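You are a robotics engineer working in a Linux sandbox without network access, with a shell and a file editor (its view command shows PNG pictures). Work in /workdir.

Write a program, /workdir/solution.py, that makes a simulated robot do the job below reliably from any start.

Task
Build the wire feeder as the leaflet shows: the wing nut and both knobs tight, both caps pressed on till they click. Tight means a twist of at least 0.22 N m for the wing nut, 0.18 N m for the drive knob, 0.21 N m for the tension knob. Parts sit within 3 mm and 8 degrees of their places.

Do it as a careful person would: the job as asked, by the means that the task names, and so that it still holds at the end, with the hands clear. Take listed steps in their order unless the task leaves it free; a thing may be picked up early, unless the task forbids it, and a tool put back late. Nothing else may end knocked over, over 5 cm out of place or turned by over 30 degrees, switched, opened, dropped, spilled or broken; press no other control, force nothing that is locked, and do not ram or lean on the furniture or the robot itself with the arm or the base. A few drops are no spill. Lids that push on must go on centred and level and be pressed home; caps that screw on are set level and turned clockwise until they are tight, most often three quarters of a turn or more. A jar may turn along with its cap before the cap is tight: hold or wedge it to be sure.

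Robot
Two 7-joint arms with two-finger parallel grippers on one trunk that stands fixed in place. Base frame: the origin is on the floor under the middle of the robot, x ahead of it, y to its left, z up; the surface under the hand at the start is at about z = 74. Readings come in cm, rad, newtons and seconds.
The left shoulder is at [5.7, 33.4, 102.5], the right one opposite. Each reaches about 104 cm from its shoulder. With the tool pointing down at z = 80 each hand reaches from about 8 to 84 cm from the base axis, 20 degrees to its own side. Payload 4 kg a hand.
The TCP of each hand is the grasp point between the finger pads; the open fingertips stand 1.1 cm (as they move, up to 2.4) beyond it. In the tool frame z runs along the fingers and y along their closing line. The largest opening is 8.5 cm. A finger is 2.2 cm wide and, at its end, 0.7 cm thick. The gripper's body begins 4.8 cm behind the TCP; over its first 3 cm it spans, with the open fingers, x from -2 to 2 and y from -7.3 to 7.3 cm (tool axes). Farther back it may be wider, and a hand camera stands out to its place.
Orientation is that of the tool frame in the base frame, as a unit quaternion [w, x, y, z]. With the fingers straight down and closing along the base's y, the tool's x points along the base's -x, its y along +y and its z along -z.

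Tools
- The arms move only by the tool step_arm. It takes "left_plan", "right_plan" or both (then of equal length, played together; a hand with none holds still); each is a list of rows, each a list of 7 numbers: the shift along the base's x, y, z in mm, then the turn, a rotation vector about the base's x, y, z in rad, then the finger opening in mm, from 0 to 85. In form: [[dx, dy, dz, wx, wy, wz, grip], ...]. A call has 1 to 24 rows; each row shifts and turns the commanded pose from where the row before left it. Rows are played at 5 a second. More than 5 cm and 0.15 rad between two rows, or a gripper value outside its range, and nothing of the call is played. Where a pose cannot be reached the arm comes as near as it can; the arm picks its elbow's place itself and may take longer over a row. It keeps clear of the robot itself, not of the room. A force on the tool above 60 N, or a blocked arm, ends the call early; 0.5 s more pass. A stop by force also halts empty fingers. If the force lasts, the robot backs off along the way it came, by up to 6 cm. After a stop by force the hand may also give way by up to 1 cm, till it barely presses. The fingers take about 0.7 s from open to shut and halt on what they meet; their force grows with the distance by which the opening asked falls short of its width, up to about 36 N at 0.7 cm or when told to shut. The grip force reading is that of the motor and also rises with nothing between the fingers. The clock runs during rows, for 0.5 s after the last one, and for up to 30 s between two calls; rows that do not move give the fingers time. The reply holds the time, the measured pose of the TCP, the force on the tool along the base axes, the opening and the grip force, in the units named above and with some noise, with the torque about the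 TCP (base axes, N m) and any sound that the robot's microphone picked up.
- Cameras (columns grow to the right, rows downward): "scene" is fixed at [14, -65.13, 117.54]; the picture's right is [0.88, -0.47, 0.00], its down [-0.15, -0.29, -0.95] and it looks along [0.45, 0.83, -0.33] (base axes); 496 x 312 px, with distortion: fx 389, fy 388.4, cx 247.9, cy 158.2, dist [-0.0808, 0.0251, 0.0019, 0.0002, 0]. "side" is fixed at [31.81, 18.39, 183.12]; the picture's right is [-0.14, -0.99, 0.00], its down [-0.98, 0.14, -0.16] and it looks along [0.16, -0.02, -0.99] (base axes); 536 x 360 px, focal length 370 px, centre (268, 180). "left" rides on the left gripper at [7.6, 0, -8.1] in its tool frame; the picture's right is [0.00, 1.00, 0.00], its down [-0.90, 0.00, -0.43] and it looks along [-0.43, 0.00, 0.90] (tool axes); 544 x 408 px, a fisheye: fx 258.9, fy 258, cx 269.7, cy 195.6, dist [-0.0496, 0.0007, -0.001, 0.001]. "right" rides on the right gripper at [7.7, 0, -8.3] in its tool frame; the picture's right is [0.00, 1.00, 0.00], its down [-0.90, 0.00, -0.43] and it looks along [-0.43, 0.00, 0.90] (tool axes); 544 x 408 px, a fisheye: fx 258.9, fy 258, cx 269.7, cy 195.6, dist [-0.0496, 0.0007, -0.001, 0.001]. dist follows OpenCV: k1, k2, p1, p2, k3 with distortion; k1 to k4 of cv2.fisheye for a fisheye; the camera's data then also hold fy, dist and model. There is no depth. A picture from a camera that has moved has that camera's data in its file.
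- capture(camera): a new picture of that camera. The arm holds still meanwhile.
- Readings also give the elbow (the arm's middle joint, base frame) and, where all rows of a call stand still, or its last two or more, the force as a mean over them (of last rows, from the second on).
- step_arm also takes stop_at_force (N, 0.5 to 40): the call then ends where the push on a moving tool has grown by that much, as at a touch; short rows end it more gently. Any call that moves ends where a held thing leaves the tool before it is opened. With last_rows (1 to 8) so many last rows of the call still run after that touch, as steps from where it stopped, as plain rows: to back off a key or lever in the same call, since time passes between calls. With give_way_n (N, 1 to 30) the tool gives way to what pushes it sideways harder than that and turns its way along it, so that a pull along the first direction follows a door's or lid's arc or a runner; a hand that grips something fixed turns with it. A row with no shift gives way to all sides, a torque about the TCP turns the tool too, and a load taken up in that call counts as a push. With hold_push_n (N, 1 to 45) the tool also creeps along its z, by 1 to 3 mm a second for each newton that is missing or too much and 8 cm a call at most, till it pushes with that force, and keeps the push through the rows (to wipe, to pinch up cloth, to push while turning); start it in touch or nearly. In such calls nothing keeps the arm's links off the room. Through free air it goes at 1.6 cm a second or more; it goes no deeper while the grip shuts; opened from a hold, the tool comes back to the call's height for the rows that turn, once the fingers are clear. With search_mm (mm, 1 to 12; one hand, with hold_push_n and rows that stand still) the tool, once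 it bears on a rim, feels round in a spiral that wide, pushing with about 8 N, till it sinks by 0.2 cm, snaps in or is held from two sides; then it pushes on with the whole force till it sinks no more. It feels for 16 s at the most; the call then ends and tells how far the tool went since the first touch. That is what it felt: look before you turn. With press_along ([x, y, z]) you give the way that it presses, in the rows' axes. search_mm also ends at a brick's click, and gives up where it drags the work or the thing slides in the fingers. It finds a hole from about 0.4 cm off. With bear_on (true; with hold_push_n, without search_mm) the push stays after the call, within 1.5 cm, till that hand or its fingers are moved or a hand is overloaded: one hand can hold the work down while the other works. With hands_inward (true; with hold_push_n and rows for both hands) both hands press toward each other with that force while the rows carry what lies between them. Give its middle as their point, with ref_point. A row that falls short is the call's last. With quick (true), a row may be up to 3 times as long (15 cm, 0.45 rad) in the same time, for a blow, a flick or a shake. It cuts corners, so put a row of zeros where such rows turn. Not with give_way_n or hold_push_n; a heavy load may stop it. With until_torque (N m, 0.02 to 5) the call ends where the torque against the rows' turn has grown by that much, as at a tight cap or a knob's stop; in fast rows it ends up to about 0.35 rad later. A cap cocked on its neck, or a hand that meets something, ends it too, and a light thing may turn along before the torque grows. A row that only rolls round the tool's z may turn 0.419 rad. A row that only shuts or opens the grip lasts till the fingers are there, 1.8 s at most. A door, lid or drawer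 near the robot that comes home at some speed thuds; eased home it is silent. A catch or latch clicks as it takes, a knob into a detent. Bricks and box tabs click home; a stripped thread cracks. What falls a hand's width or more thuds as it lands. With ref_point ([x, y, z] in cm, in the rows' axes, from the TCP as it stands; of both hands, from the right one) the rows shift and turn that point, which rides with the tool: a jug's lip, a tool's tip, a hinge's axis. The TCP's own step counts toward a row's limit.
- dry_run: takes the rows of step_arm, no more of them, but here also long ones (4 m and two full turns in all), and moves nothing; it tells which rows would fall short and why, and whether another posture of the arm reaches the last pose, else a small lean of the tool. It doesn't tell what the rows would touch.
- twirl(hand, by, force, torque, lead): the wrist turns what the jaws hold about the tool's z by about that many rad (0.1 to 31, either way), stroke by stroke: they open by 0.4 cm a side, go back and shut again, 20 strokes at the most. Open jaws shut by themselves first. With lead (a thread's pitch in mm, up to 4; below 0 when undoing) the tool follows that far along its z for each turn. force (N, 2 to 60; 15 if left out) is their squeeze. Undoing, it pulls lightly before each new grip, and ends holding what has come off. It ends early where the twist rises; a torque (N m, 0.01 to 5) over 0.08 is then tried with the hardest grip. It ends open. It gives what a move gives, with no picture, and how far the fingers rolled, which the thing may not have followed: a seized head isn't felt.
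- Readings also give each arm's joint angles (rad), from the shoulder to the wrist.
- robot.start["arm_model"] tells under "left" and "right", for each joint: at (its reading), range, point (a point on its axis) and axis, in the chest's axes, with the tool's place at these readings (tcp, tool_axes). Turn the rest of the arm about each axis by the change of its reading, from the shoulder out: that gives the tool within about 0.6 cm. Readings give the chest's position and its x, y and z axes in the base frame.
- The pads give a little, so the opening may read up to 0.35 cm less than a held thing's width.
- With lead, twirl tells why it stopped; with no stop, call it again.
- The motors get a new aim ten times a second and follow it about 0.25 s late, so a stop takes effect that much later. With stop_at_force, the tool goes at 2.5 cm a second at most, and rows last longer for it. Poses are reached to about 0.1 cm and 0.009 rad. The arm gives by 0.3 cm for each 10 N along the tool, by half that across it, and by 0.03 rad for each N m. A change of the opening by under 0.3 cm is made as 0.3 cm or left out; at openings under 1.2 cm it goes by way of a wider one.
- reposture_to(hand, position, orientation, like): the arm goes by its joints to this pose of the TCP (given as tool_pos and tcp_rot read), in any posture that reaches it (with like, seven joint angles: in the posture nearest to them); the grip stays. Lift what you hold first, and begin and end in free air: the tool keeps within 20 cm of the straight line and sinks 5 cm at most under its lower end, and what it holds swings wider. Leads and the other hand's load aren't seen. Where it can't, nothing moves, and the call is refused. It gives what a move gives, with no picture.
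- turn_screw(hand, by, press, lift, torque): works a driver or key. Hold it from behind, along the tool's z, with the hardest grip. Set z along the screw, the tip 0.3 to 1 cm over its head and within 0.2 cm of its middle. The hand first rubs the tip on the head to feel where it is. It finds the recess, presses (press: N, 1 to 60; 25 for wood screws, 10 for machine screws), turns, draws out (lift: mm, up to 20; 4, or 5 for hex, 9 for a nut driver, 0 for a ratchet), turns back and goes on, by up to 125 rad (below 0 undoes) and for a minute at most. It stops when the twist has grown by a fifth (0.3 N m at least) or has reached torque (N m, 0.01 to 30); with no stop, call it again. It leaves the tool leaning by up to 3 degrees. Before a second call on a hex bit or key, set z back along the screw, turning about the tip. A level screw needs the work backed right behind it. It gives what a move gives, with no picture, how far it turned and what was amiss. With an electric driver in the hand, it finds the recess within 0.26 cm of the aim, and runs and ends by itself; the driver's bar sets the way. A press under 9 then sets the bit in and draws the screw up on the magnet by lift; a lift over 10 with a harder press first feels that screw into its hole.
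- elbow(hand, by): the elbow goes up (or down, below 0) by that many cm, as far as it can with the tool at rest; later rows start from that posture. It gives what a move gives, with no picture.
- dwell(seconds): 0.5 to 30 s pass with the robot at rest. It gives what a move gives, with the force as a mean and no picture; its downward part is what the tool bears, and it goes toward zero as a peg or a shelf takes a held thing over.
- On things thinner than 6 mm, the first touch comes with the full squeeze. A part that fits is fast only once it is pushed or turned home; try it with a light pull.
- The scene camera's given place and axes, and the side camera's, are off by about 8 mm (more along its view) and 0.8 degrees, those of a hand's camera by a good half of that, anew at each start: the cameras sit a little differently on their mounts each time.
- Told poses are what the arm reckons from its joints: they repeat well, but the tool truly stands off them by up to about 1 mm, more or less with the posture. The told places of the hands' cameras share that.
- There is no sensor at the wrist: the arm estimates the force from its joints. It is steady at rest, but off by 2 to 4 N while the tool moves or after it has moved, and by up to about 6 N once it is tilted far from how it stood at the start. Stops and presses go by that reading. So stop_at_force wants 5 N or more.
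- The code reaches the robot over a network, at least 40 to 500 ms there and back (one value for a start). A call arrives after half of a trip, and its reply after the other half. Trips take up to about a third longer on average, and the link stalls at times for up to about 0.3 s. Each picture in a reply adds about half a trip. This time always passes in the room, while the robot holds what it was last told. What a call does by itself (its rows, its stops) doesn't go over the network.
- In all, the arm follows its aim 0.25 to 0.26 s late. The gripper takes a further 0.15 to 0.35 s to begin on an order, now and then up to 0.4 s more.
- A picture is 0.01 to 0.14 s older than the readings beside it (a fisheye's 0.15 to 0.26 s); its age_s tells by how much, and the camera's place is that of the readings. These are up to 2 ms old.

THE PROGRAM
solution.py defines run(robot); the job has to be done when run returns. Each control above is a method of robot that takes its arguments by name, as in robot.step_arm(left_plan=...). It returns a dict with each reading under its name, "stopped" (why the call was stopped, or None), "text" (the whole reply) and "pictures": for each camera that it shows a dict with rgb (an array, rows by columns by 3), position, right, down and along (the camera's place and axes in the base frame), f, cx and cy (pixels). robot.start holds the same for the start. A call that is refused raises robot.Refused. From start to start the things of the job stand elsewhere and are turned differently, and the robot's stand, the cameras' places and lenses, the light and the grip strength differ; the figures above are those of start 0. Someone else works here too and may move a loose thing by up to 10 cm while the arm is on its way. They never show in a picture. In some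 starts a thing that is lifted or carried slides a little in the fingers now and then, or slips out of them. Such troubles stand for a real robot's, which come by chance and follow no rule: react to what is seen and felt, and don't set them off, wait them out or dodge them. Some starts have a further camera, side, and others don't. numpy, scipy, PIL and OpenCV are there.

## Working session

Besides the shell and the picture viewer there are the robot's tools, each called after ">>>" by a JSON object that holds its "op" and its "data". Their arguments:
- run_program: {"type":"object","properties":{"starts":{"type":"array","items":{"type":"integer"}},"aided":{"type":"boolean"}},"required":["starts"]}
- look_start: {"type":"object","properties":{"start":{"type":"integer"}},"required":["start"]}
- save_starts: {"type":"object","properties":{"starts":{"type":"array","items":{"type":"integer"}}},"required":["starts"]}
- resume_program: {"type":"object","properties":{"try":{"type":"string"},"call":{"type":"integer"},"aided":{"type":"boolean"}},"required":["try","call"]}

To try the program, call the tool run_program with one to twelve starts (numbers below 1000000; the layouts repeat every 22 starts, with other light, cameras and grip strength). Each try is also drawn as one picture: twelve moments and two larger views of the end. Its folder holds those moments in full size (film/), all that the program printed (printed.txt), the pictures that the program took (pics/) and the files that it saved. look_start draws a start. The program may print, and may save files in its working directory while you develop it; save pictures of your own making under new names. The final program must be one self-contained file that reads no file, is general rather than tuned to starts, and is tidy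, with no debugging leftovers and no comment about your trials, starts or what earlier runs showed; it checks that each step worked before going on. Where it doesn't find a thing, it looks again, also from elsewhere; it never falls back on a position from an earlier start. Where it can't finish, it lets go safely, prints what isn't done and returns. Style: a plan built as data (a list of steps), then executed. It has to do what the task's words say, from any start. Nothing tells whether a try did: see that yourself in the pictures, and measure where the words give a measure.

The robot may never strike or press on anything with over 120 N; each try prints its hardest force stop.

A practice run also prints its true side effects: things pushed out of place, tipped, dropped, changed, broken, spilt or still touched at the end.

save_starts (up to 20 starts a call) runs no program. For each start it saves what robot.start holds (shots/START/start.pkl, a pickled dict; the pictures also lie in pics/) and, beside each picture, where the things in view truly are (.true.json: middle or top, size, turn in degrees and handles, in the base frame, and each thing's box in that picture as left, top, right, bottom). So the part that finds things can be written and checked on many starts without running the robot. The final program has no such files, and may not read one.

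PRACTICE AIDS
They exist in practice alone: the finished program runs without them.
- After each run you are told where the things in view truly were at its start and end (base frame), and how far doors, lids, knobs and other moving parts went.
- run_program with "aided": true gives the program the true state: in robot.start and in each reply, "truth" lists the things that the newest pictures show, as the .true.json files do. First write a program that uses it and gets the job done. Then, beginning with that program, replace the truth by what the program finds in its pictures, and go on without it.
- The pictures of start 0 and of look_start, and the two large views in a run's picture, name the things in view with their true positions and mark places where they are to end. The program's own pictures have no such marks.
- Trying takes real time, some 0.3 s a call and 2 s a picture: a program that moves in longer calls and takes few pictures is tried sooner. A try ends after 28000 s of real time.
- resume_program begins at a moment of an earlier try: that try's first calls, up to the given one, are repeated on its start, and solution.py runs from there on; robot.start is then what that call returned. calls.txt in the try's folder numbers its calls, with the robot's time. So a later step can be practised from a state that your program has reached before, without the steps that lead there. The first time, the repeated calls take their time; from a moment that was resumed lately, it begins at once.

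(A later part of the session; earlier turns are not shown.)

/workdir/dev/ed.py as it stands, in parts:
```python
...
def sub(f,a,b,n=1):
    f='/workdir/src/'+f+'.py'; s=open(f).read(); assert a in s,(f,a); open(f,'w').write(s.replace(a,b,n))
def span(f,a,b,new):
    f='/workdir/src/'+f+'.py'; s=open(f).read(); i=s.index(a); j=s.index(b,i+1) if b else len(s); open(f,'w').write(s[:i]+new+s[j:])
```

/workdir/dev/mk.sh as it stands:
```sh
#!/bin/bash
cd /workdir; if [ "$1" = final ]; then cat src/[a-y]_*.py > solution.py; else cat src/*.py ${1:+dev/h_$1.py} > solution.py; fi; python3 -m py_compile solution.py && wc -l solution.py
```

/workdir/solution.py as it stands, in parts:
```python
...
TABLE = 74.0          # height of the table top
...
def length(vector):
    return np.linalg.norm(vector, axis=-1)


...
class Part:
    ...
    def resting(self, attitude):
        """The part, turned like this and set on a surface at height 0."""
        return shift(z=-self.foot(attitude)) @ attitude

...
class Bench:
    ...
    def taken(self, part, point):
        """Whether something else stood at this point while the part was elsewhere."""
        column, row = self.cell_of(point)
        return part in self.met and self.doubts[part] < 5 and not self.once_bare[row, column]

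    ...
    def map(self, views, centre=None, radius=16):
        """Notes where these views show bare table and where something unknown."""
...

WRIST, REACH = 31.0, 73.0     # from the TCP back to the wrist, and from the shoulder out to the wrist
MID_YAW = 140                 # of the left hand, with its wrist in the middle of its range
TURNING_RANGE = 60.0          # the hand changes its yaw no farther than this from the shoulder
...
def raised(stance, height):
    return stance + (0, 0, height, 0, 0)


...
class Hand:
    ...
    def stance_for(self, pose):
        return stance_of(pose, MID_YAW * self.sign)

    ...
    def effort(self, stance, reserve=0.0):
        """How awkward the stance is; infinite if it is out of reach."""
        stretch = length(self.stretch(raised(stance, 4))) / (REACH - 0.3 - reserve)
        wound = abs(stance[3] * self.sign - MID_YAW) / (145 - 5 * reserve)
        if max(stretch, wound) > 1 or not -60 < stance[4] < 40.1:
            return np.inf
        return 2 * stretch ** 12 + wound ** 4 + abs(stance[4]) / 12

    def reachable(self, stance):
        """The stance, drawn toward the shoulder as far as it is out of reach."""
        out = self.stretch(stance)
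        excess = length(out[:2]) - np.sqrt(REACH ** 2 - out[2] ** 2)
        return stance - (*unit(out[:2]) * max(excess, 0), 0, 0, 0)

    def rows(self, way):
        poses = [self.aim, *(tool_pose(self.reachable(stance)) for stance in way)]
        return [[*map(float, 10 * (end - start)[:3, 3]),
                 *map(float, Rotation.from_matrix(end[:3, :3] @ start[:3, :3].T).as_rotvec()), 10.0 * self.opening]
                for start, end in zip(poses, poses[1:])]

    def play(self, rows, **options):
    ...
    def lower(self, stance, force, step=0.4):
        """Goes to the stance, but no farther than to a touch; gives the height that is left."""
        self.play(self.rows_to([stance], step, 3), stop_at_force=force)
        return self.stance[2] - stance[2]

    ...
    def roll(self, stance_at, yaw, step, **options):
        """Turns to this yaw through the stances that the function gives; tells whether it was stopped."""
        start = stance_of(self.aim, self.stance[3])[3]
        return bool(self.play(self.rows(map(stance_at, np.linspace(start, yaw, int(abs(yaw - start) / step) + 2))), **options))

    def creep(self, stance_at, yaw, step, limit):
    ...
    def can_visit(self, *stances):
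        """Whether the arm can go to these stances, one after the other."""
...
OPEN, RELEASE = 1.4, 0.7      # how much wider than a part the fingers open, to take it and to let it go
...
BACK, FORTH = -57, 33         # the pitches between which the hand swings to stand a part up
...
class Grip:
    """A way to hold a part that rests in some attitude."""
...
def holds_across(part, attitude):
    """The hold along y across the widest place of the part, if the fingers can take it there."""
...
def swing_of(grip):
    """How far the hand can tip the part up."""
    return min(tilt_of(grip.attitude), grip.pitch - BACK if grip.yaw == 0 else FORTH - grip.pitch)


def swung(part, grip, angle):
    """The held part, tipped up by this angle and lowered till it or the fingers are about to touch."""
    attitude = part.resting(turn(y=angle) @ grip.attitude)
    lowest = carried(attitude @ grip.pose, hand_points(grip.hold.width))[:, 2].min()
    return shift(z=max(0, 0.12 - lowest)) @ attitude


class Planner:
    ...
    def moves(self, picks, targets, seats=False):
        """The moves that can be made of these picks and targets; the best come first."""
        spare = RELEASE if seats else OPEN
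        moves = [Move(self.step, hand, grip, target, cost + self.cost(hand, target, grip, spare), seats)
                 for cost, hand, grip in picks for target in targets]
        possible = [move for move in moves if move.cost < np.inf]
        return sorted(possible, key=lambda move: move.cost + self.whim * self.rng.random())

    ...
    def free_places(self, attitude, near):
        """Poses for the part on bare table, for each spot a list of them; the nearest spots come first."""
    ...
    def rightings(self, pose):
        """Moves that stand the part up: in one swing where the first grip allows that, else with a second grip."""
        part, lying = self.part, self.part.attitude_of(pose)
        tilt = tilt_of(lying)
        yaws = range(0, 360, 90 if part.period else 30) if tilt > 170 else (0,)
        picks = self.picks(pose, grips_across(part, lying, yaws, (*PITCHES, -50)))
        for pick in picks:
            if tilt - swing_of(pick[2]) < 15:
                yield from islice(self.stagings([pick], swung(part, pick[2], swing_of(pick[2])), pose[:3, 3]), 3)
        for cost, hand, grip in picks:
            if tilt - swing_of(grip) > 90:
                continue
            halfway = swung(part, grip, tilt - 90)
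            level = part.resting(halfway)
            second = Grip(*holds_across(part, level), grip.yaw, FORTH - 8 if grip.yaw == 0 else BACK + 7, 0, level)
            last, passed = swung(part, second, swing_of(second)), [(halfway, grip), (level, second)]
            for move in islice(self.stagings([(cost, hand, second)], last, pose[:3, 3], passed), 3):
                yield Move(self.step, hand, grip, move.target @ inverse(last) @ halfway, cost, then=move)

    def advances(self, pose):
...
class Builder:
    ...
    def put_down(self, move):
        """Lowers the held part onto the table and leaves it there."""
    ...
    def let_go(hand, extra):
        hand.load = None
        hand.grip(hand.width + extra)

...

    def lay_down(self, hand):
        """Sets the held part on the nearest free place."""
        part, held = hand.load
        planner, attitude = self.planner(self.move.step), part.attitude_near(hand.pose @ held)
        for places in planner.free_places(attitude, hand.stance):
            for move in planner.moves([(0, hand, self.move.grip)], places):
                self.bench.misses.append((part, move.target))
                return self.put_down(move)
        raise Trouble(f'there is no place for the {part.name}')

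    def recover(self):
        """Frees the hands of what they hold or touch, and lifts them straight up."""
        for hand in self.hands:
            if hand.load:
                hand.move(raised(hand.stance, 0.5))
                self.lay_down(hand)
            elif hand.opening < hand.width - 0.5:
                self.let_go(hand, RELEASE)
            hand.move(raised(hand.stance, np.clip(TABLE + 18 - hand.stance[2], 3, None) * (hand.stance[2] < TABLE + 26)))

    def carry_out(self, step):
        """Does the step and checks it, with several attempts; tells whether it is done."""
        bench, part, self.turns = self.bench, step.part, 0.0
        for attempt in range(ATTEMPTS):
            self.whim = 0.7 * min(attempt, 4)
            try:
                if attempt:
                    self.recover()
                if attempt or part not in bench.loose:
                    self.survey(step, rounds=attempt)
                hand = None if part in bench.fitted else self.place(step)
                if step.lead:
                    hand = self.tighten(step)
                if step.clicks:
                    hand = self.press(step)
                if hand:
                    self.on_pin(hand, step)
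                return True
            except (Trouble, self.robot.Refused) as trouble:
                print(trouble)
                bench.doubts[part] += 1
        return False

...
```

```bash
cd /workdir; cat src/z_debug.py; cat dev/ed.py; cat dev/log.sh; dev/mk.sh
```

```text
# ---------------------------------------------------------------- development log
import time as _time, traceback as _tb
np.set_printoptions(precision=2, suppress=True, linewidth=200)
_log = open('log.txt', 'w', buffering=1)
_all = open('all.txt', 'w', buffering=1)
_truth, _state = {}, {'clock': 0, 'n': 0}
def L(*a): print('%6.1f #%d' % (_state['clock'], _state['n']), *a, file=_log)
def _tn(p): return 'small wire spool' if p.name == 'spool' else p.name
def _tr(p):
    t = _truth.get(_tn(p)); return '' if t is None else 'TRUE %s yaw %s tilt %s' % (t['centre'], t['yaw'], t['tilt'])
class _Robot:
    def __init__(s, r): s.r = r; s.start = r.start; s.Refused = r.Refused
    def __getattr__(s, name):
        def call(**kw):
            _state['n'] += 1
            r = getattr(s.r, name)(**kw)
            _state['clock'] = r.get('clock', _state['clock'])
            for t in r.get('truth') or (): _truth[t['name']] = t
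            if name == 'capture': _state['pic'], _state['truth'] = r['pictures'][kw['camera']], r.get('truth')
            if name == 'dry_run':
                if 'fall short' in r['text']: L('    dry:', r['text'][:200].replace('\n', ' | '))
            elif name != 'capture':
                extra = [l[:150] for l in r['text'].split('\n') if not l.startswith(('clock', 'left_', 'right_', 'chest', 'stops so far')) and 'changed by as much' not in l and 'joints allow' not in l]
                side = kw.get('hand') or ('left' if 'left_plan' in kw else 'right')
                opts = {k: v for k, v in kw.items() if 'plan' not in k}
                print('%6.1f #%d' % (_state['clock'], _state['n']), name, opts, [np.sum(v, 0)[:6] if 'plan' in k else '' for k, v in kw.items()][0], len(kw.get(side + '_plan', ())), r[side + '_tool_pos'], 'F', r[side + '_ft_force'], 'T', r[side + '_wrist_torque'], 'w', r[side + '_width'], r[side + '_grip_force'], *extra, file=_all)
                if extra or opts: L('    ', name, opts, r[side + '_tool_pos'], 'F', r[side + '_ft_force'], 'Tz', r[side + '_wrist_torque'][2], 'w', r[side + '_width'], 'STOP' if r['stopped'] else '', *extra)
            return r
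        return call
def _wrap(cls, name, after):
    f = getattr(cls, name)
    def g(*a, **k):
        t = _time.process_time()
        try: r = f(*a, **k)
        except Exception as e: L(name, 'RAISED', repr(e)); raise
        after(r, _time.process_time() - t, *a, **k); return r
    setattr(cls, name, g)
_sc = {}
_wrap(View, 'likeness', lambda r, t, *a, **k: _sc.update(like=round(r, 2)))
_wrap(View, 'fit', lambda r, t, v, shape, pose, *a, **k: _sc.update({'plate' if shape is TOP_PLATE else 'fit': np.r_[(r - pose)[:3, 3], wrapped(heading(r) - heading(pose))]}))
_wrap(Builder, 'survey', lambda r, t, b, w, **k: L('survey %.1fs' % t, b.bench.feeder[:3, 3], heading(b.bench.feeder), 'missing', [p.name for p in PARTS if p not in b.bench.loose and p not in b.bench.fitted]))
_wrap(Builder, 'choose', lambda r, t, b, s: L(s.part.name.upper(), 'plan %.1fs' % t, r.hand.side, 'final' if r.seats else 'stage', 'ROUGH ' + r.step.part.name if r.grip.rough else '', 'cost %.1f' % r.cost, r.hand.stance_for(b.bench.loose[r.step.part] @ r.grip.pose), r.hand.stance_for(r.target @ r.grip.pose), r.then and r.hand.stance_for(r.then.target @ r.then.grip.pose) if r.then else ''))
_wrap(Builder, 'locate', lambda r, t, b, h, p: L('  locate %.0fs' % t, r, _sc['best'], p.middle(b.bench.loose[p]), '%.0f' % tilt_of(b.bench.loose[p]), '%.0f' % heading(b.bench.loose[p]), _tr(p)))
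_wrap(Builder, 'take', lambda r, t, b, m: L('  take', r, 'w', m.hand.width))
_wrap(Builder, 'held_pose', lambda r, t, h, v, p, e: L('  held', _sc['like'], None if r is None else ((r - e)[:3, 3], p.middle(h.pose @ r), round(heading(h.pose @ r), 1)), _tr(p)))
Builder.held_pose = staticmethod(Builder.held_pose)
_wrap(Builder, 'aim', lambda r, t, b, s, m: L('  aim plate', _sc['plate'], r, 'at', m.hand.stance - r, 'part', s.part.middle(m.hand.pose @ m.hand.load[1])))
_wrap(Builder, 'insert', lambda r, t, s, h, st: L('  inserted', h.stance - st))
Builder.insert = staticmethod(Builder.insert)
_wrap(Builder, 'on_pin', lambda r, t, b, h, s: L('  on_pin', _sc['best'], r is not None and (s.part.middle(r), round(heading(r))), _sc['plate'], _tr(s.part)))
_bo = best_of
def best_of(x):
    r = _bo(x); _sc['best'] = round(r[0], 2); return r
_wrap(Planner, 'turnings', lambda r, t, p: L('  turnings', [(h.side, g.pitch, g.yaw, y) for h, g, y in r[:2]]))
_wrap(Builder, 'tighten', lambda r, t, b, s: L('  tightened %.2f' % b.turns, _tr(s.part)))
_wrap(Builder, 'press', lambda r, t, b, s: L('  pressed', r.side, r.stance))
_wrap(Builder, 'survey', lambda r, t, b, w, **k: [L('   found', p.name, b.bench.doubts[p], p in b.bench.fitted, p in b.bench.loose and (p.middle(b.bench.loose[p]), round(tilt_of(b.bench.loose[p]))), _tr(p)) for p in [w.part] if p is not DISC])
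_move = Hand.move
def _m(h, *s, **k):
    try: _move(h, *s, **k)
    except Trouble: L('  MOVE FAILED', s[-1], 'at', h.stance); raise
Hand.move = _m
import pickle as _pk, sys as _sys
_benches = []
def _snap(b, step, why): _benches.append(dict(why=why, n=_state['n'], part=step.part.name, bare=b.bare.copy(), gap=b.gap.astype(np.float16), front=b.front, feeder=b.feeder, loose={p.name: x for p, x in b.loose.items()}, fitted={p.name: x for p, x in b.fitted.items()}))
_choose = Builder.choose
def _ch(b, step, *a, **k):
    try: return _choose(b, step, *a, **k)
    except Trouble: _snap(b.bench, step, 'choose'); raise
Builder.choose = _ch
_views = []
_look = Hand.look
def _lk(h):
    v = _look(h); f = _sys._getframe(1); loc = f.f_locals; b = loc['self'].bench
    part = loc.get('part') or getattr(loc.get('step'), 'part', None)
    _views.append(dict(tag=f.f_code.co_name, n=_state['n'], side=h.side, png=cv2.imencode('.png', v.rgb)[1], cam={k: x for k, x in _state['pic'].items() if k != 'rgb'}, tool=h.pose, width=h.width, mount=h.mount, part=part and part.name,
                       held=h.load and h.load[1], known=b.loose.get(part), feeder=b.feeder, fitted={p.name: x for p, x in b.fitted.items()}, truth=_state['truth'], pose=loc.get('pose')))
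    return v
Hand.look = _lk
_sight = Bench.sight
def _si(b, views):
    t = _time.process_time(); _sight(b, views)
    bad = [(p.name, p.middle(P), round(tilt_of(P)), _tr(p)) for p, P in b.loose.items() if _tn(p) in _truth and length(p.middle(P) - _truth[_tn(p)]['centre']) > 0.8]
    L('   sight %d views %.0fs' % (len(views), _time.process_time() - t), 'missing', [p.name for p in PARTS if p not in b.loose and p not in b.fitted], 'WRONG' if bad else '', *bad)
Bench.sight = _si
_creep = Hand.creep
def _cr(h, f, a, *r, **k):
    y = h.stance[3]; _state['tz'] = []; s = _creep(h, f, a, *r, **k)
    L('   creep %.0f to %.0f' % (y, h.stance[3]), s, h.width, ' '.join('%d' % round(100 * x) for x in _state['tz'][-24:]))
    _state['crept'] = h.twist
    return s
Hand.creep = _cr
_wrap(Hand, 'roll', lambda r, t, h, *a, **k: _state.setdefault('tz', []).append(h.twist))
_grip = Hand.grip
def _gr(h, o):
    _grip(h, o)
    if 'crept' in _state:
        loc = _sys._getframe(1).f_locals; tw = h.twist
        t = _truth and [t for t in h.robot.capture(camera=h.side)['truth'] if t['name'] == loc['part'].name]
        L('     twist %.2f' % (_state.pop('crept') - tw), 'turns %.2f' % loc['self'].turns, t and (t[0]['centre'], t[0]['yaw']))
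Hand.grip = _gr
_print = print
def print(*a, **k):
    if not k and "on purpose" in str(a[0]): return
    _print(*a, **k)
    if not k: L('!!', *a)
_run = run
def run(robot):
    try: _run(_Robot(robot))
    except Exception: L(_tb.format_exc()); raise
    finally: _pk.dump(_views, open('views.pkl', 'wb')); _pk.dump(_benches, open('benches.pkl', 'wb'))
    L('END cpu %.0f' % _time.process_time())
import re
def sub(f,a,b,n=1):
    f='/workdir/src/'+f+'.py'; s=open(f).read(); assert a in s,(f,a); open(f,'w').write(s.replace(a,b,n))
def span(f,a,b,new):
    f='/workdir/src/'+f+'.py'; s=open(f).read(); i=s.index(a); j=s.index(b,i+1) if b else len(s); open(f,'w').write(s[:i]+new+s[j:])
#!/bin/bash
# log.sh RUN START [from pattern] [width]
sed -e 's/np.float64//g; s/array//g; s/step_arm //; s/stop_at_force/saf/; s/hold_push_n/push/; s/  */ /g; s/[()]//g' /workdir/runs/$1_start$2/log.txt | grep -vE 'dry:|saf|RAISED' | sed -n "/${3:-.}/,\$p" | cut -c1-${4:-170}
1915 solution.py
```

>>> {"op": "run_program", "data": {"starts": [7,8,9,10], "aided": true}}

```text
start 7: the program ran to its end; ended at 1481 s after 900 calls; force stops 0; side effects: none; picture: runs/033_start7/film.png
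truly, at the start (base frame, cm): brake disc middle [72.5, 20.4, 74.5], turned -172.0 degrees; small wire spool middle [61.2, 27.3, 76.9], turned 22.0 degrees; spool washer middle [43.3, 33.6, 74.5], turned 157.0 degrees; brake spring middle [72.6, 29.9, 75.0], turned 26.0 degrees; inlet guide middle [72.1, -15.4, 75.3], turned 164.0 degrees; outlet guide middle [53.6, -21.1, 75.3], turned -132.0 degrees; shaft spacer middle [61.7, -28.0, 74.5], turned -152.0 degrees; drive roll middle [35.7, -16.6, 74.6], turned -167.0 degrees; pressure arm middle [73.1, -1.1, 75.5], turned -140.0 degrees; pressure roller middle [40.3, -2.2, 74.6], turned -157.0 degrees; wing nut middle [77.7, 7.9, 74.8], turned 10.0 degrees; drive knob middle [71.6, -28.6, 75.4], turned 147.0 degrees; roller cap middle [69.6, -23.4, 74.7], turned -19.0 degrees; pivot cap middle [63.4, -14.7, 74.8], turned 16.0 degrees; tension knob middle [71.4, 11.9, 75.5], turned -109.0 degrees; short tube middle [54.3, -33.7, 75.2], turned 0.0 degrees
truly, at the end (base frame, cm): brake disc middle [57.0, 11.5, 79.3], turned 137.0 degrees; small wire spool middle [57.0, 11.6, 82.7], turned 0.0 degrees; spool washer middle [57.0, 11.5, 86.1], turned 144.0 degrees; brake spring middle [57.0, 11.4, 87.5], turned 28.0 degrees; inlet guide middle [57.0, 1.9, 80.1], turned -90.0 degrees; outlet guide middle [57.0, -8.1, 80.1], turned -90.0 degrees; shaft spacer middle [55.4, -3.0, 79.3], turned 175.0 degrees; drive roll middle [55.4, -3.0, 80.4], turned -94.0 degrees; pressure arm middle [60.2, -3.0, 80.3], turned -90.0 degrees; pressure roller middle [58.5, -2.9, 80.4], turned 172.0 degrees; wing nut middle [57.0, 11.5, 89.6], turned -117.0 degrees; drive knob middle [55.4, -3.0, 82.4], turned 99.0 degrees; roller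 cap middle [58.5, -2.9, 81.8], turned -48.0 degrees; pivot cap middle [61.8, 1.2, 80.6], turned -14.0 degrees; tension knob middle [61.8, -7.5, 81.3], turned -155.0 degrees; magnet middle [47.5, 47.0, 75.7], turned -90.0 degrees
the wing nut is not where it was

start 8: the program ran to its end; ended at 1653 s after 882 calls; force stops 0; side effects: feed tension is still touched; picture: runs/033_start8/film.png
truly, at the start (base frame, cm): brake disc middle [68.5, 27.2, 74.5], turned -26.0 degrees; small wire spool middle [44.7, 27.1, 76.9], turned -58.0 degrees; spool washer middle [69.2, 35.1, 74.5], turned -103.0 degrees; brake spring middle [54.4, 30.0, 75.0], turned -22.0 degrees; inlet guide middle [50.4, -18.8, 75.3], turned -95.0 degrees; outlet guide middle [67.3, -30.9, 75.3], turned -103.0 degrees; shaft spacer middle [69.5, 12.3, 74.5], turned -15.0 degrees; drive roll middle [55.4, -29.0, 74.6], turned 111.0 degrees; pressure arm middle [71.6, -4.0, 75.5], turned 60.0 degrees; pressure roller middle [66.5, -15.5, 74.6], turned -146.0 degrees; wing nut middle [67.5, 18.6, 74.8], turned -78.0 degrees; drive knob middle [46.7, -13.5, 75.4], turned -77.0 degrees; roller cap middle [46.0, -20.5, 74.7], turned -127.0 degrees; pivot cap middle [80.5, -25.4, 74.8], turned -147.0 degrees; tension knob middle [78.7, -16.5, 75.5], turned 4.0 degrees; magnet middle [47.5, 47.0, 75.7], turned -90.0 degrees
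truly, at the end (base frame, cm): brake disc middle [57.1, 11.5, 79.3], turned -75.0 degrees; small wire spool middle [57.0, 11.5, 82.7], turned -80.0 degrees; spool washer middle [57.0, 11.6, 86.1], turned -114.0 degrees; brake spring middle [57.0, 11.6, 87.6], turned -19.0 degrees; inlet guide middle [57.0, 1.9, 80.1], turned -90.0 degrees; outlet guide middle [57.0, -8.1, 80.1], turned -90.0 degrees; shaft spacer middle [55.5, -3.0, 79.3], turned -33.0 degrees; drive roll middle [55.4, -3.0, 80.4], turned 85.0 degrees; pressure arm middle [60.2, -3.1, 80.3], turned -90.0 degrees; pressure roller middle [58.5, -2.9, 80.4], turned 125.0 degrees; wing nut middle [57.0, 11.5, 89.6], turned -94.0 degrees; drive knob middle [55.4, -3.0, 82.4], turned -136.0 degrees; roller cap middle [58.6, -2.9, 81.8], turned -156.0 degrees; pivot cap middle [61.8, 1.2, 80.6], turned -120.0 degrees; tension knob middle [51.7, -22.1, 84.9], turned 46.0 degrees; short tube middle [54.3, -33.7, 75.2], turned 0.0 degrees
the drive roll slipped out of the fingers
the tension knob slipped out of the fingers
the tension knob slipped out of the fingers
the right hand did not get to its place
there is no place for the tension knob
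there is no place for the tension knob
there is no place for the tension knob
there is no place for the tension knob
there is no place for the tension knob
there is no place for the tension knob
there is no place for the tension knob
Not done: tension knob
there is no place for the tension knob
there is no place for the tension knob
there is no place for the tension knob

start 9: the program ran to its end; ended at 1559 s after 897 calls; force stops 0; side effects: none; picture: runs/033_start9/film.png
truly, at the start (base frame, cm): brake disc middle [73.3, 29.4, 74.5], turned -53.0 degrees; small wire spool middle [57.6, 25.1, 76.9], turned 98.0 degrees; spool washer middle [35.8, 11.2, 74.5], turned -100.0 degrees; brake spring middle [38.2, -5.0, 75.0], turned 147.0 degrees; inlet guide middle [79.1, -21.4, 75.3], turned -39.0 degrees; outlet guide middle [75.9, -12.4, 75.3], turned 176.0 degrees; shaft spacer middle [72.9, -23.8, 74.5], turned -54.0 degrees; drive roll middle [67.6, -24.8, 74.6], turned -49.0 degrees; pressure arm middle [72.7, -6.1, 75.5], turned -5.0 degrees; pressure roller middle [44.8, -23.6, 74.6], turned -66.0 degrees; wing nut middle [69.7, 4.7, 74.8], turned -164.0 degrees; drive knob middle [69.7, -35.2, 75.4], turned -126.0 degrees; roller cap middle [79.2, 10.8, 74.7], turned 147.0 degrees; pivot cap middle [55.3, -25.9, 74.8], turned 143.0 degrees; tension knob middle [60.4, -28.9, 75.5], turned 103.0 degrees; magnet middle [47.5, 42.0, 75.7], turned -90.0 degrees
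truly, at the end (base frame, cm): brake disc middle [57.0, 6.5, 79.3], turned -116.0 degrees; small wire spool middle [57.0, 6.5, 82.7], turned 126.0 degrees; spool washer middle [57.0, 6.5, 86.1], turned -109.0 degrees; brake spring middle [57.1, 6.3, 87.6], turned 151.0 degrees; inlet guide middle [57.0, -3.1, 80.1], turned -90.0 degrees; outlet guide middle [57.0, -13.0, 80.1], turned -90.0 degrees; shaft spacer middle [55.4, -8.0, 79.3], turned -42.0 degrees; drive roll middle [55.5, -8.0, 80.4], turned -4.0 degrees; pressure arm middle [60.3, -8.2, 80.3], turned -90.0 degrees; pressure roller middle [58.6, -8.1, 80.4], turned -110.0 degrees; wing nut middle [57.0, 6.5, 89.6], turned 87.0 degrees; drive knob middle [55.5, -8.0, 82.4], turned 172.0 degrees; roller cap middle [58.6, -8.0, 81.8], turned 144.0 degrees; pivot cap middle [61.8, -3.8, 80.6], turned 143.0 degrees; tension knob middle [61.8, -12.5, 81.3], turned 70.0 degrees; magnet middle [47.5, 42.0, 75.7], turned -90.0 degrees
the spool is not where it was
the spool slipped out of the fingers

start 10: the program ran to its end; ended at 1860 s after 1078 calls; force stops 0; side effects: none; picture: runs/033_start10/film.png
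truly, at the start (base frame, cm): brake disc middle [66.5, 13.9, 74.5], turned -118.0 degrees; small wire spool middle [33.4, 16.0, 76.9], turned 144.0 degrees; spool washer middle [46.5, 22.1, 74.5], turned -14.0 degrees; brake spring middle [70.4, 20.7, 75.0], turned -82.0 degrees; inlet guide middle [61.1, -33.8, 75.3], turned -39.0 degrees; outlet guide middle [59.7, -29.2, 75.3], turned -14.0 degrees; shaft spacer middle [62.2, -23.7, 74.5], turned -79.0 degrees; drive roll middle [51.3, -27.4, 74.6], turned -171.0 degrees; pressure arm middle [69.1, -9.6, 75.5], turned -91.0 degrees; pressure roller middle [43.5, -34.8, 74.6], turned 14.0 degrees; wing nut middle [40.2, 3.1, 74.8], turned 5.0 degrees; drive knob middle [37.7, -7.4, 75.4], turned -13.0 degrees; roller cap middle [74.5, -11.9, 74.7], turned 2.0 degrees; pivot cap middle [72.4, -30.6, 74.8], turned -82.0 degrees; tension knob middle [73.9, -21.7, 75.5], turned -128.0 degrees; feeder base middle [57.0, -6.0, 82.0], turned -90.0 degrees
truly, at the end (base frame, cm): brake disc middle [57.0, 1.5, 79.3], turned 149.0 degrees; small wire spool middle [57.0, 1.5, 82.7], turned 124.0 degrees; spool washer middle [57.1, 1.5, 86.1], turned -25.0 degrees; brake spring middle [57.0, 1.5, 87.6], turned -78.0 degrees; inlet guide middle [57.0, -8.0, 80.1], turned -90.0 degrees; outlet guide middle [57.0, -18.1, 80.1], turned -90.0 degrees; shaft spacer middle [55.5, -13.0, 79.3], turned -111.0 degrees; drive roll middle [55.4, -13.0, 80.4], turned -94.0 degrees; pressure arm middle [60.2, -13.1, 80.3], turned -90.0 degrees; pressure roller middle [58.5, -12.9, 80.4], turned -30.0 degrees; wing nut middle [57.0, 1.5, 89.6], turned -99.0 degrees; drive knob middle [55.4, -13.0, 82.4], turned -67.0 degrees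; roller cap middle [58.6, -12.9, 81.8], turned -28.0 degrees; pivot cap middle [61.8, -8.8, 80.6], turned -97.0 degrees; tension knob middle [61.8, -17.5, 81.3], turned 179.0 degrees; magnet middle [47.5, 37.0, 75.7], turned -90.0 degrees
the wing nut slipped out of the fingers
the wing nut is not where it was
the pressure arm is not where it was
```

```bash
cd /workdir; dev/log.sh 033 8 'TENSION KNOB' 230 | head -70
```

```text
1279.4 #710 TENSION KNOB plan 0.2s right final cost 3.0 [ 78.37 -16.48 77.92 -165. -10. ] [ 61.68 -7.55 84.4 -149.93 -10. ] 
1286.2 #713 locate 0s True 0.81 [ 78.66 -16.47 75.5 ] 0 -0 TRUE [78.7, -16.5, 75.5] yaw 4.0 tilt 0
1293.9 #718 held 0.73 [0.02, 0.02, 0. ], [ 78.69, -16.48, 75.5 ], -0.0 TRUE [78.7, -16.5, 75.5] yaw 4.0 tilt 0
1293.9 #718 take True w 3.11
1299.8 #720 {} [61.17, -9.74, 87.84] F [-0.8, -0.6, 1.6] Tz -0.08 w 0.0 STOP heard: thud stopped in row 16 right hand: the held thing left the tool; the commanded pose is now the measured one
1299.8 #720 MOVE FAILED [ 61.65 -7.57 87.79 -150.27 -9.96] at [ 61.17 -9.74 87.84 -152.34 -0.22]
1299.8 #720 !! the tension knob slipped out of the fingers
1370.2 #753 sight 12 views 2s missing [] 
1370.2 #753 survey 4.0s [56.96 4.1 78.73] -90.05025342075545 missing []
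1370.2 #753 found tension knob 1 False [ 45.41, -26.31, 75.5 ], 180 TRUE [45.4, -26.4, 75.5] yaw -42.0 tilt 180
1370.2 #755 TENSION KNOB plan 0.7s right stage cost 3.4 [ 45.41 -25.27 76.65 -90. 40. ] [ 43.69 -30.11 76.64 -135. -50. ] [ 43.17 -30.63 77.27 -135. -57. ]
1380.7 #757 locate 0s True 0.73 [ 45.38 -26.02 75.5 ] 180 -0 TRUE [45.4, -26.4, 75.5] yaw -42.0 tilt 180
1390.5 #763 take True w 3.11
1424.4 #777 TENSION KNOB plan 0.4s right final cost 0.4 [ 44.15 -29.65 77.76 -120. 0. ] [ 61.8 -7.4 84.25 -150.05 0. ] 
1429.3 #780 locate 0s True 0.78 [ 44.16 -29.45 75.5 ] 0 135 TRUE [44.1, -29.6, 75.5] yaw 0.0 tilt 0
1436.6 #785 held 0.77 [0.07, 0.05, 0. ], [ 44.24, -29.42, 75.5 ], 135.0 TRUE [44.2, -29.6, 75.5] yaw 0.0 tilt 0
1436.6 #785 take True w 3.2
1441.1 #787 {} [53.56, -17.05, 84.71] F [0.1, 0.8, 0.5] Tz -0.09 w 0.0 STOP stopped in row 11 right hand: the held thing left the tool; the commanded pose is now the measured one
1441.1 #787 MOVE FAILED [ 61.68 -7.46 87.62 -149.79 -0.14] at [ 53.56 -17.05 84.71 -136.93 0.04]
1441.1 #787 !! the tension knob slipped out of the fingers
1568.9 #844 sight 20 views 15s missing [] 
1568.9 #844 survey 18.4s [56.93 4.09 78.73] -89.97430047336107 missing []
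1568.9 #844 found tension knob 2 False [ 52.98, -20.46, 75.48], 69 TRUE [53.0, -20.6, 75.4] yaw 44.0 tilt 68
1568.9 #845 TENSION KNOB plan 0.5s right stage cost 4.8 [ 53.7 -20.35 77.32 -171.09 0. ] [ 50.6 -22.57 77.26 -150. -57. ] 
1593.5 #848 locate 1s True 0.68 [ 53.05 -20.56 75.48] 69 -171 TRUE [53.0, -20.6, 75.4] yaw 44.0 tilt 68
1603.9 #854 take True w 3.08
1608.9 #856 {} [50.6, -22.6, 81.64] F [-1.0, 1.1, 1.6] Tz -0.37 w 3.08 right hand out of reach, approached as far as the arm can: row 13 row 13: joint 4 at its end 1 is at the shoulder; short by 0.1 cm and 0.105 rad
1612.6 #859 {} [50.61, -22.59, 81.63] F [-0.6, 1.8, 1.9] Tz -0.39 w 3.08 right hand out of reach, approached as far as the arm can: row 1 row 1: joint 4 at its end 1 is at the shoulder; short by 0.1 cm and 0.105 rad
1616.7 #862 MOVE FAILED [ 50.59 -22.57 81.51 -150.17 -57.21] at [ 50.58 -22.56 81.6 -150.2 -51.68]
1616.7 #862 !! the right hand did not get to its place
1618.6 #864 !! there is no place for the tension knob
1622.3 #866 !! there is no place for the tension knob
1626.1 #868 !! there is no place for the tension knob
1630.0 #870 !! there is no place for the tension knob
1633.7 #872 !! there is no place for the tension knob
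1637.5 #874 !! there is no place for the tension knob
1641.3 #876 !! there is no place for the tension knob
1641.3 #876 !! Not done: tension knob
1645.0 #878 !! there is no place for the tension knob
1648.8 #880 !! there is no place for the tension knob
1652.6 #882 !! there is no place for the tension knob
1652.6 #882 END cpu 96
```

View /workdir/runs/033_start8/film.png

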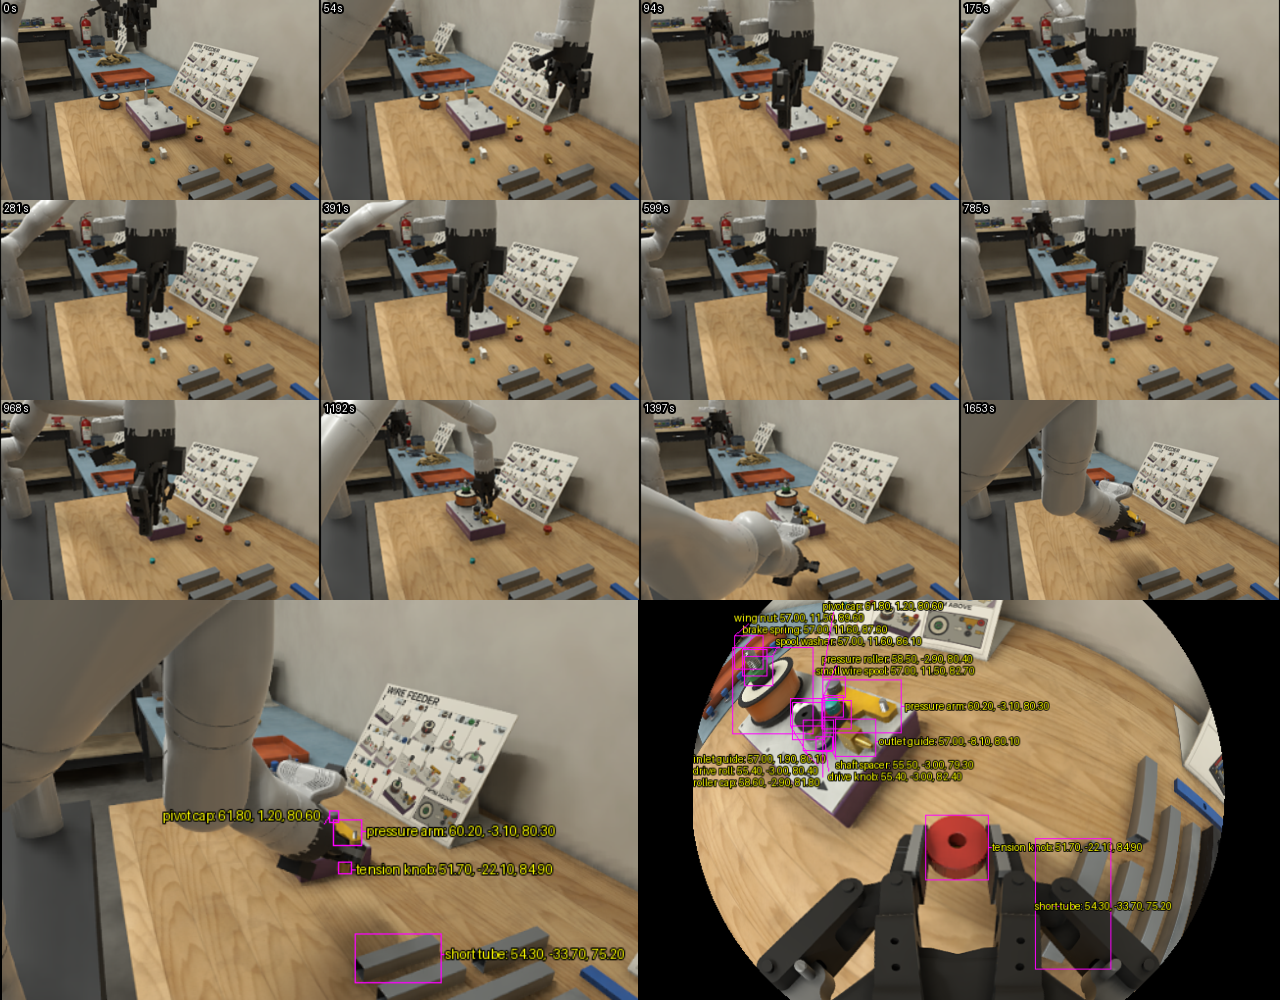

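```bash
cd /workdir; cat > /tmp/e.py <<'EOF'
exec(open('/workdir/dev/ed.py').read())
sub('e_hand', "WRIST, REACH = 31.0, 73.0     # from the TCP back to the wrist, and from the shoulder out to the wrist\n",
 "WRIST = 31.0                  # from the TCP back to the wrist\nFOLDED, REACH = 27.0, 73.0    # the least and the greatest distance from the shoulder to the wrist\n")
span('e_hand', "        stretch = length(self.stretch(raised(stance, 4)))", "    def reachable", '''        out = self.stretch(raised(stance, 4))
        stretch = length(out) / (REACH - 0.3 - reserve)
        folded = (FOLDED + reserve) / length(out[:2])
        wound = abs(stance[3] * self.sign - MID_YAW) / (145 - 5 * reserve)
        if max(stretch, folded, wound) > 1 or not -60 < stance[4] < 40.1:
            return np.inf
        return 2 * stretch ** 12 + folded ** 12 + wound ** 4 + abs(stance[4]) / 12

''')
sub('e_hand', '''        return bool(self.play(self.rows(map(stance_at, np.linspace(start, yaw, int(abs(yaw - start) / step) + 2))), **options))
''', '''        yaws = np.linspace(start, yaw, int(abs(yaw - start) / step) + 2)
        return bool(self.play(self.rows(map(stance_at, yaws)), **options))
''')
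span('g_build', "    def lay_down", "    def carry_out", '''    def lay_down(self, hand):
        """Sets the held part on the nearest free place, lying as it did when it was taken."""
        planner, grip = self.planner(self.move.step), self.move.grip
        for places in planner.free_places(grip.attitude, hand.stance):
            for move in planner.moves([(0, hand, grip)], places)[:3]:
                if hand.can_visit(hand.stance_for(move.target @ grip.pose)):
                    self.bench.misses.append((planner.part, move.target))
                    return self.put_down(move)
        hand.lower(raised(hand.stance, TABLE - hand.stance[2]), force=6)
        self.let_go(hand, RELEASE)

    def recover(self):
        """Frees the hands of what they hold or touch, and lifts them straight up."""
        for hand in self.hands:
            if hand.load:
                hand.move(raised(hand.stance, 0.5))
                self.lay_down(hand)
            elif hand.opening < hand.width - 0.5:
                self.let_go(hand, RELEASE)
            height = hand.stance[2] - TABLE
            if height < 26:
                hand.move(raised(hand.stance, max(3, 18 - height)))

''')
sub('f_plan', '''            if tilt - swing_of(grip) > 90:
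                continue
            halfway = swung(part, grip, tilt - 90)
            level = part.resting(halfway)
            second = Grip(*holds_across(part, level), grip.yaw, FORTH - 8 if grip.yaw == 0 else BACK + 7, 0, level)
''', '''            halfway = swung(part, grip, tilt - 90)
            level = part.resting(halfway)
            holds = holds_across(part, level)
            if tilt - swing_of(grip) > 90 or not holds:
                continue
            second = Grip(holds[0], grip.yaw, FORTH - 8 if grip.yaw == 0 else BACK + 7, 0, level)
''')
EOF
python3 /tmp/e.py; dev/mk.sh final; awk 'length>120{print FILENAME": "FNR": "$0}' src/[a-g]*.py; python3 -m pyflakes solution.py 2>&1 | head; cat dev/t_plan.py; cat dev/lib.py
```

```text
1809 solution.py
src/b_shapes.py: 79:         return [np.vstack([solid, wire[:, 0]]) if len(solid) < 30 else solid for solid, wire in zip(self.solids, self.wires)]
src/c_vision.py: 86:         mixed = np.dstack([smooth.mean(2), 1.5 * (smooth[..., 0] - smooth[..., 1]), 1.5 * (smooth[..., 2] - smooth[..., 1])])
src/c_vision.py: 308:             ((view.mounted(values[:6]).project(carried(pose if on_plate else view.tool, point)) - target) * normal).sum(1)
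src/d_bench.py: 39:         return [(1.0, attitude) for attitude in level] + [(0.8, lean) for lean in part.leanings if self.doubts[part] > 1]
src/d_bench.py: 140:         self.gap = CELL * (cv2.distanceTransform(1 - other, cv2.DIST_L2, 5) - cv2.distanceTransform(other, cv2.DIST_L2, 5))
src/d_bench.py: 199:                 yield middle, length(points[:, :2] - middle).max(), ConvexHull(points[:, :2]).equations, points[:, 2].max()
src/d_bench.py: 227:         lowest = min(height[distance < margin].min(initial=np.inf) for distance, height in self.neighbours(points, margin))
src/g_build.py: 95:         _, pose = best_of((score * bench.trust(part, pose) * (1 if length(pose[2] - known[2]) < 0.25 else 0.9 * weight), pose)
src/g_build.py: 178:         twisted = [hand.pose @ expected @ turn(z=angle) for angle in (range(-24, 25, 12) if SPIN[0] in freedoms else (0,))]
src/g_build.py: 299:             return stance_of(shift(*pose[:2, 3], top - step.lead * min(self.turns, expected)) @ replace(grip, yaw=yaw).pose, yaw)
src/g_build.py: 326:                 self.bench.fitted[part] = step.pose @ turn(z=hand.stance[3] + 90 + WING_LAG - heading(self.bench.feeder))
python3.13: No module named pyflakes
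exec(open('/workdir/dev/lib.py').read())
import re,ast
class R: start=data(1)[0]['read']|{'text':'','stopped':None}
def layouts():
    out={}
    for l in open('/workdir/dump.txt'):
        if l.startswith('START'): cur=out[int(l.split()[1])]={}
        else:
            m=re.match(r'\s+([a-z ]+) (\[.*?\]) (\[.*?\]) (\S+) (\S+)',l); cur[m[1]]=dict(centre=np.array(eval(m[2])),yaw=float(m[4]),tilt=float(m[5]))
    return out
BASEY={0:14,1:14,2:14,3:-6,6:4,7:4,9:-1,10:-6,11:-1,13:-1,17:-1,18:-1,19:4,16:9}
for i,T in layouts().items():
    if len(sys.argv)>1 and str(i) not in sys.argv[1:]: continue
    B=Bench(); B.gap[:]=20
    B.loose={p:truepose(p,T[tname(p)]) for p in PARTS if tname(p) in T}
    for p in B.loose: B.loose[p]=settled(p,B.loose[p])
    best=None
    for y in (14,9,4,-1,-6):
        B.feeder=shift(57,y,78.8)@turn(z=-90)
        d=min(max(abs(P[0,3]-57)-7.2,abs(P[1,3]-y)-14)-p.shape.size[0]/3 for p,P in B.loose.items()); best=max(best or (d,y),(d,y))
    B.feeder=shift({16:67,2:62,17:62}.get(i,57),BASEY.get(i,best[1]),78.8)@turn(z=-90)
    H=[Hand(R,s) for s in('left','right')]; o=[]; t0=time.time()
    for st in PLAN:
        if st.part not in B.loose: o.append('?'); B.fitted[st.part]=st.pose; continue
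        s=''
        for k in range(4):
            m=next(Planner(H,B,st,np.random.default_rng(0),0).options(),None)
            if m is None: s+='FAIL:'+st.part.name; B.fitted[st.part]=st.pose; del B.loose[st.part]; break
            s+=m.hand.side[0]+('%d'%m.grip.pitch if m.grip.pitch and not m.seats else '')+('f' if st.part is WING_NUT and not m.seats and m.grip.yaw else '')+('~' if m.then else '')
            if m.seats: B.fitted[st.part]=inverse(B.feeder)@m.target@shift(z=-st.loose); del B.loose[st.part]; s+='(%.0f)'%m.cost if m.cost>7 else ''; break
            B.loose[st.part]=settled(st.part,(m.then or m).target)
        o.append(s)
    print(i,'%.0fs'%(time.time()-t0),*o)
import sys,pickle,glob,time,json
for f in sorted(glob.glob('/workdir/src/[a-y]_*.py')): exec(compile(open(f).read(),f,'exec'))
np.set_printoptions(precision=2,suppress=True,linewidth=170)
STARTS=(1,2,3,6,7,9,11,13,17,18)
def toolpose(r,s):
    T=shift(*r[s+'_tool_pos']); q=r[s+'_tcp_rot']; T[:3,:3]=Rotation.from_quat([*q[1:],q[0]]).as_matrix(); return T
def mkview(d,mount=np.zeros(6)): return View(d['pic'],toolpose(d['read'],d['side']),d['read'][d['side']+'_width'],mount)
def data(i): return pickle.load(open(f'/workdir/data/data{i}.pkl','rb'))
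def tname(p): return 'small wire spool' if p.name=='spool' else p.name
def sheet(ims,w,f='/workdir/pics/sheet.png'):
    ims=list(ims); ims+=[ims[0]*0]*(-len(ims)%w)
    cv2.imwrite(f,np.vstack([np.hstack(ims[i:i+w]) for i in range(0,len(ims),w)]))
def crop(v,X,half,n=160,pix=(),text=''):
    u=v.project(X); k=n/(2*half*v.scale(np.array(X)))
    M=np.array([[k,0,n/2-k*u[0]],[0,k,n/2-k*u[1]]])
    im=cv2.warpAffine(np.ascontiguousarray(v.rgb[...,::-1]),M,(n,n),flags=cv2.INTER_CUBIC)
    for P,col in zip(pix,((255,0,255),(0,255,255),(255,255,0))):
        for p in P: cv2.circle(im,tuple(np.round((M@[*p,1])*4).astype(int)),2,col,-1,cv2.LINE_AA,2)
    cv2.putText(im,text,(2,11),0,.38,(0,0,0),3); cv2.putText(im,text,(2,11),0,.38,(255,255,255),1)
    return im
def truepose(p,t):
    yaw=t['yaw']
    if p is WING_NUT and t['tilt']>45: R=turn(z=yaw+90)@turn(y=-90)
    elif p is WING_NUT: R=turn(z=yaw+90)
    else: R=turn(z=yaw)
    return shift(*t['centre'])@R@shift(*-p.shape.middle)
BYNAME={p.name:p for p in PARTS}
def views(*runs,tag=None,part=None):
    out=[]
    for r in runs:
      for f in sorted(glob.glob(f'/workdir/runs/{r}*/views.pkl')):
        for d in pickle.load(open(f,'rb')):
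            if tag and d['tag'] not in tag.split() or part and d['part']!=part: continue
            d['v']=View(dict(d['cam'],rgb=cv2.imdecode(d['png'],1)),d['tool'],d['width'],d['mount']); d['run']=f.split('/')[-2]
            d['p']=BYNAME.get(d['part']); d['T']={t['name']:t for t in d['truth'] or ()}; d['t']=d['p'] and d['T'].get(tname(d['p'])); out.append(d)
    return out
OFF=np.array([.03,.1,0])

def middle_of(p,P): return p.middle(P)
def fake_hands():
    class R: start=data(1)[0]['read']|{'text':'','stopped':None}
    return [Hand(R,s) for s in('left','right')]
def mapimg(B):
    im=np.dstack([np.clip(128+B.gap*12,0,255)*(B.gap>0)+(B.gap<=0)*30]*3).astype(np.uint8)
    for sh,P in B.bodies():
        for s in sh.solids: cv2.polylines(im,[cv2.convexHull(B.cell_of(carried(P,s)))],True,(0,0,255))
    return np.ascontiguousarray(im[::-1,::-1][40:,40:-30])
def load_bench(d):
    B=Bench(); B.bare,B.gap,B.front,B.feeder=d['bare'],d['gap'].astype(np.float32),d['front'],d['feeder']
    B.loose={BYNAME[k]:v for k,v in d['loose'].items()}; B.fitted={BYNAME[k]:v for k,v in d['fitted'].items()}; return B
STEP={s.part.name:s for s in PLAN}
```

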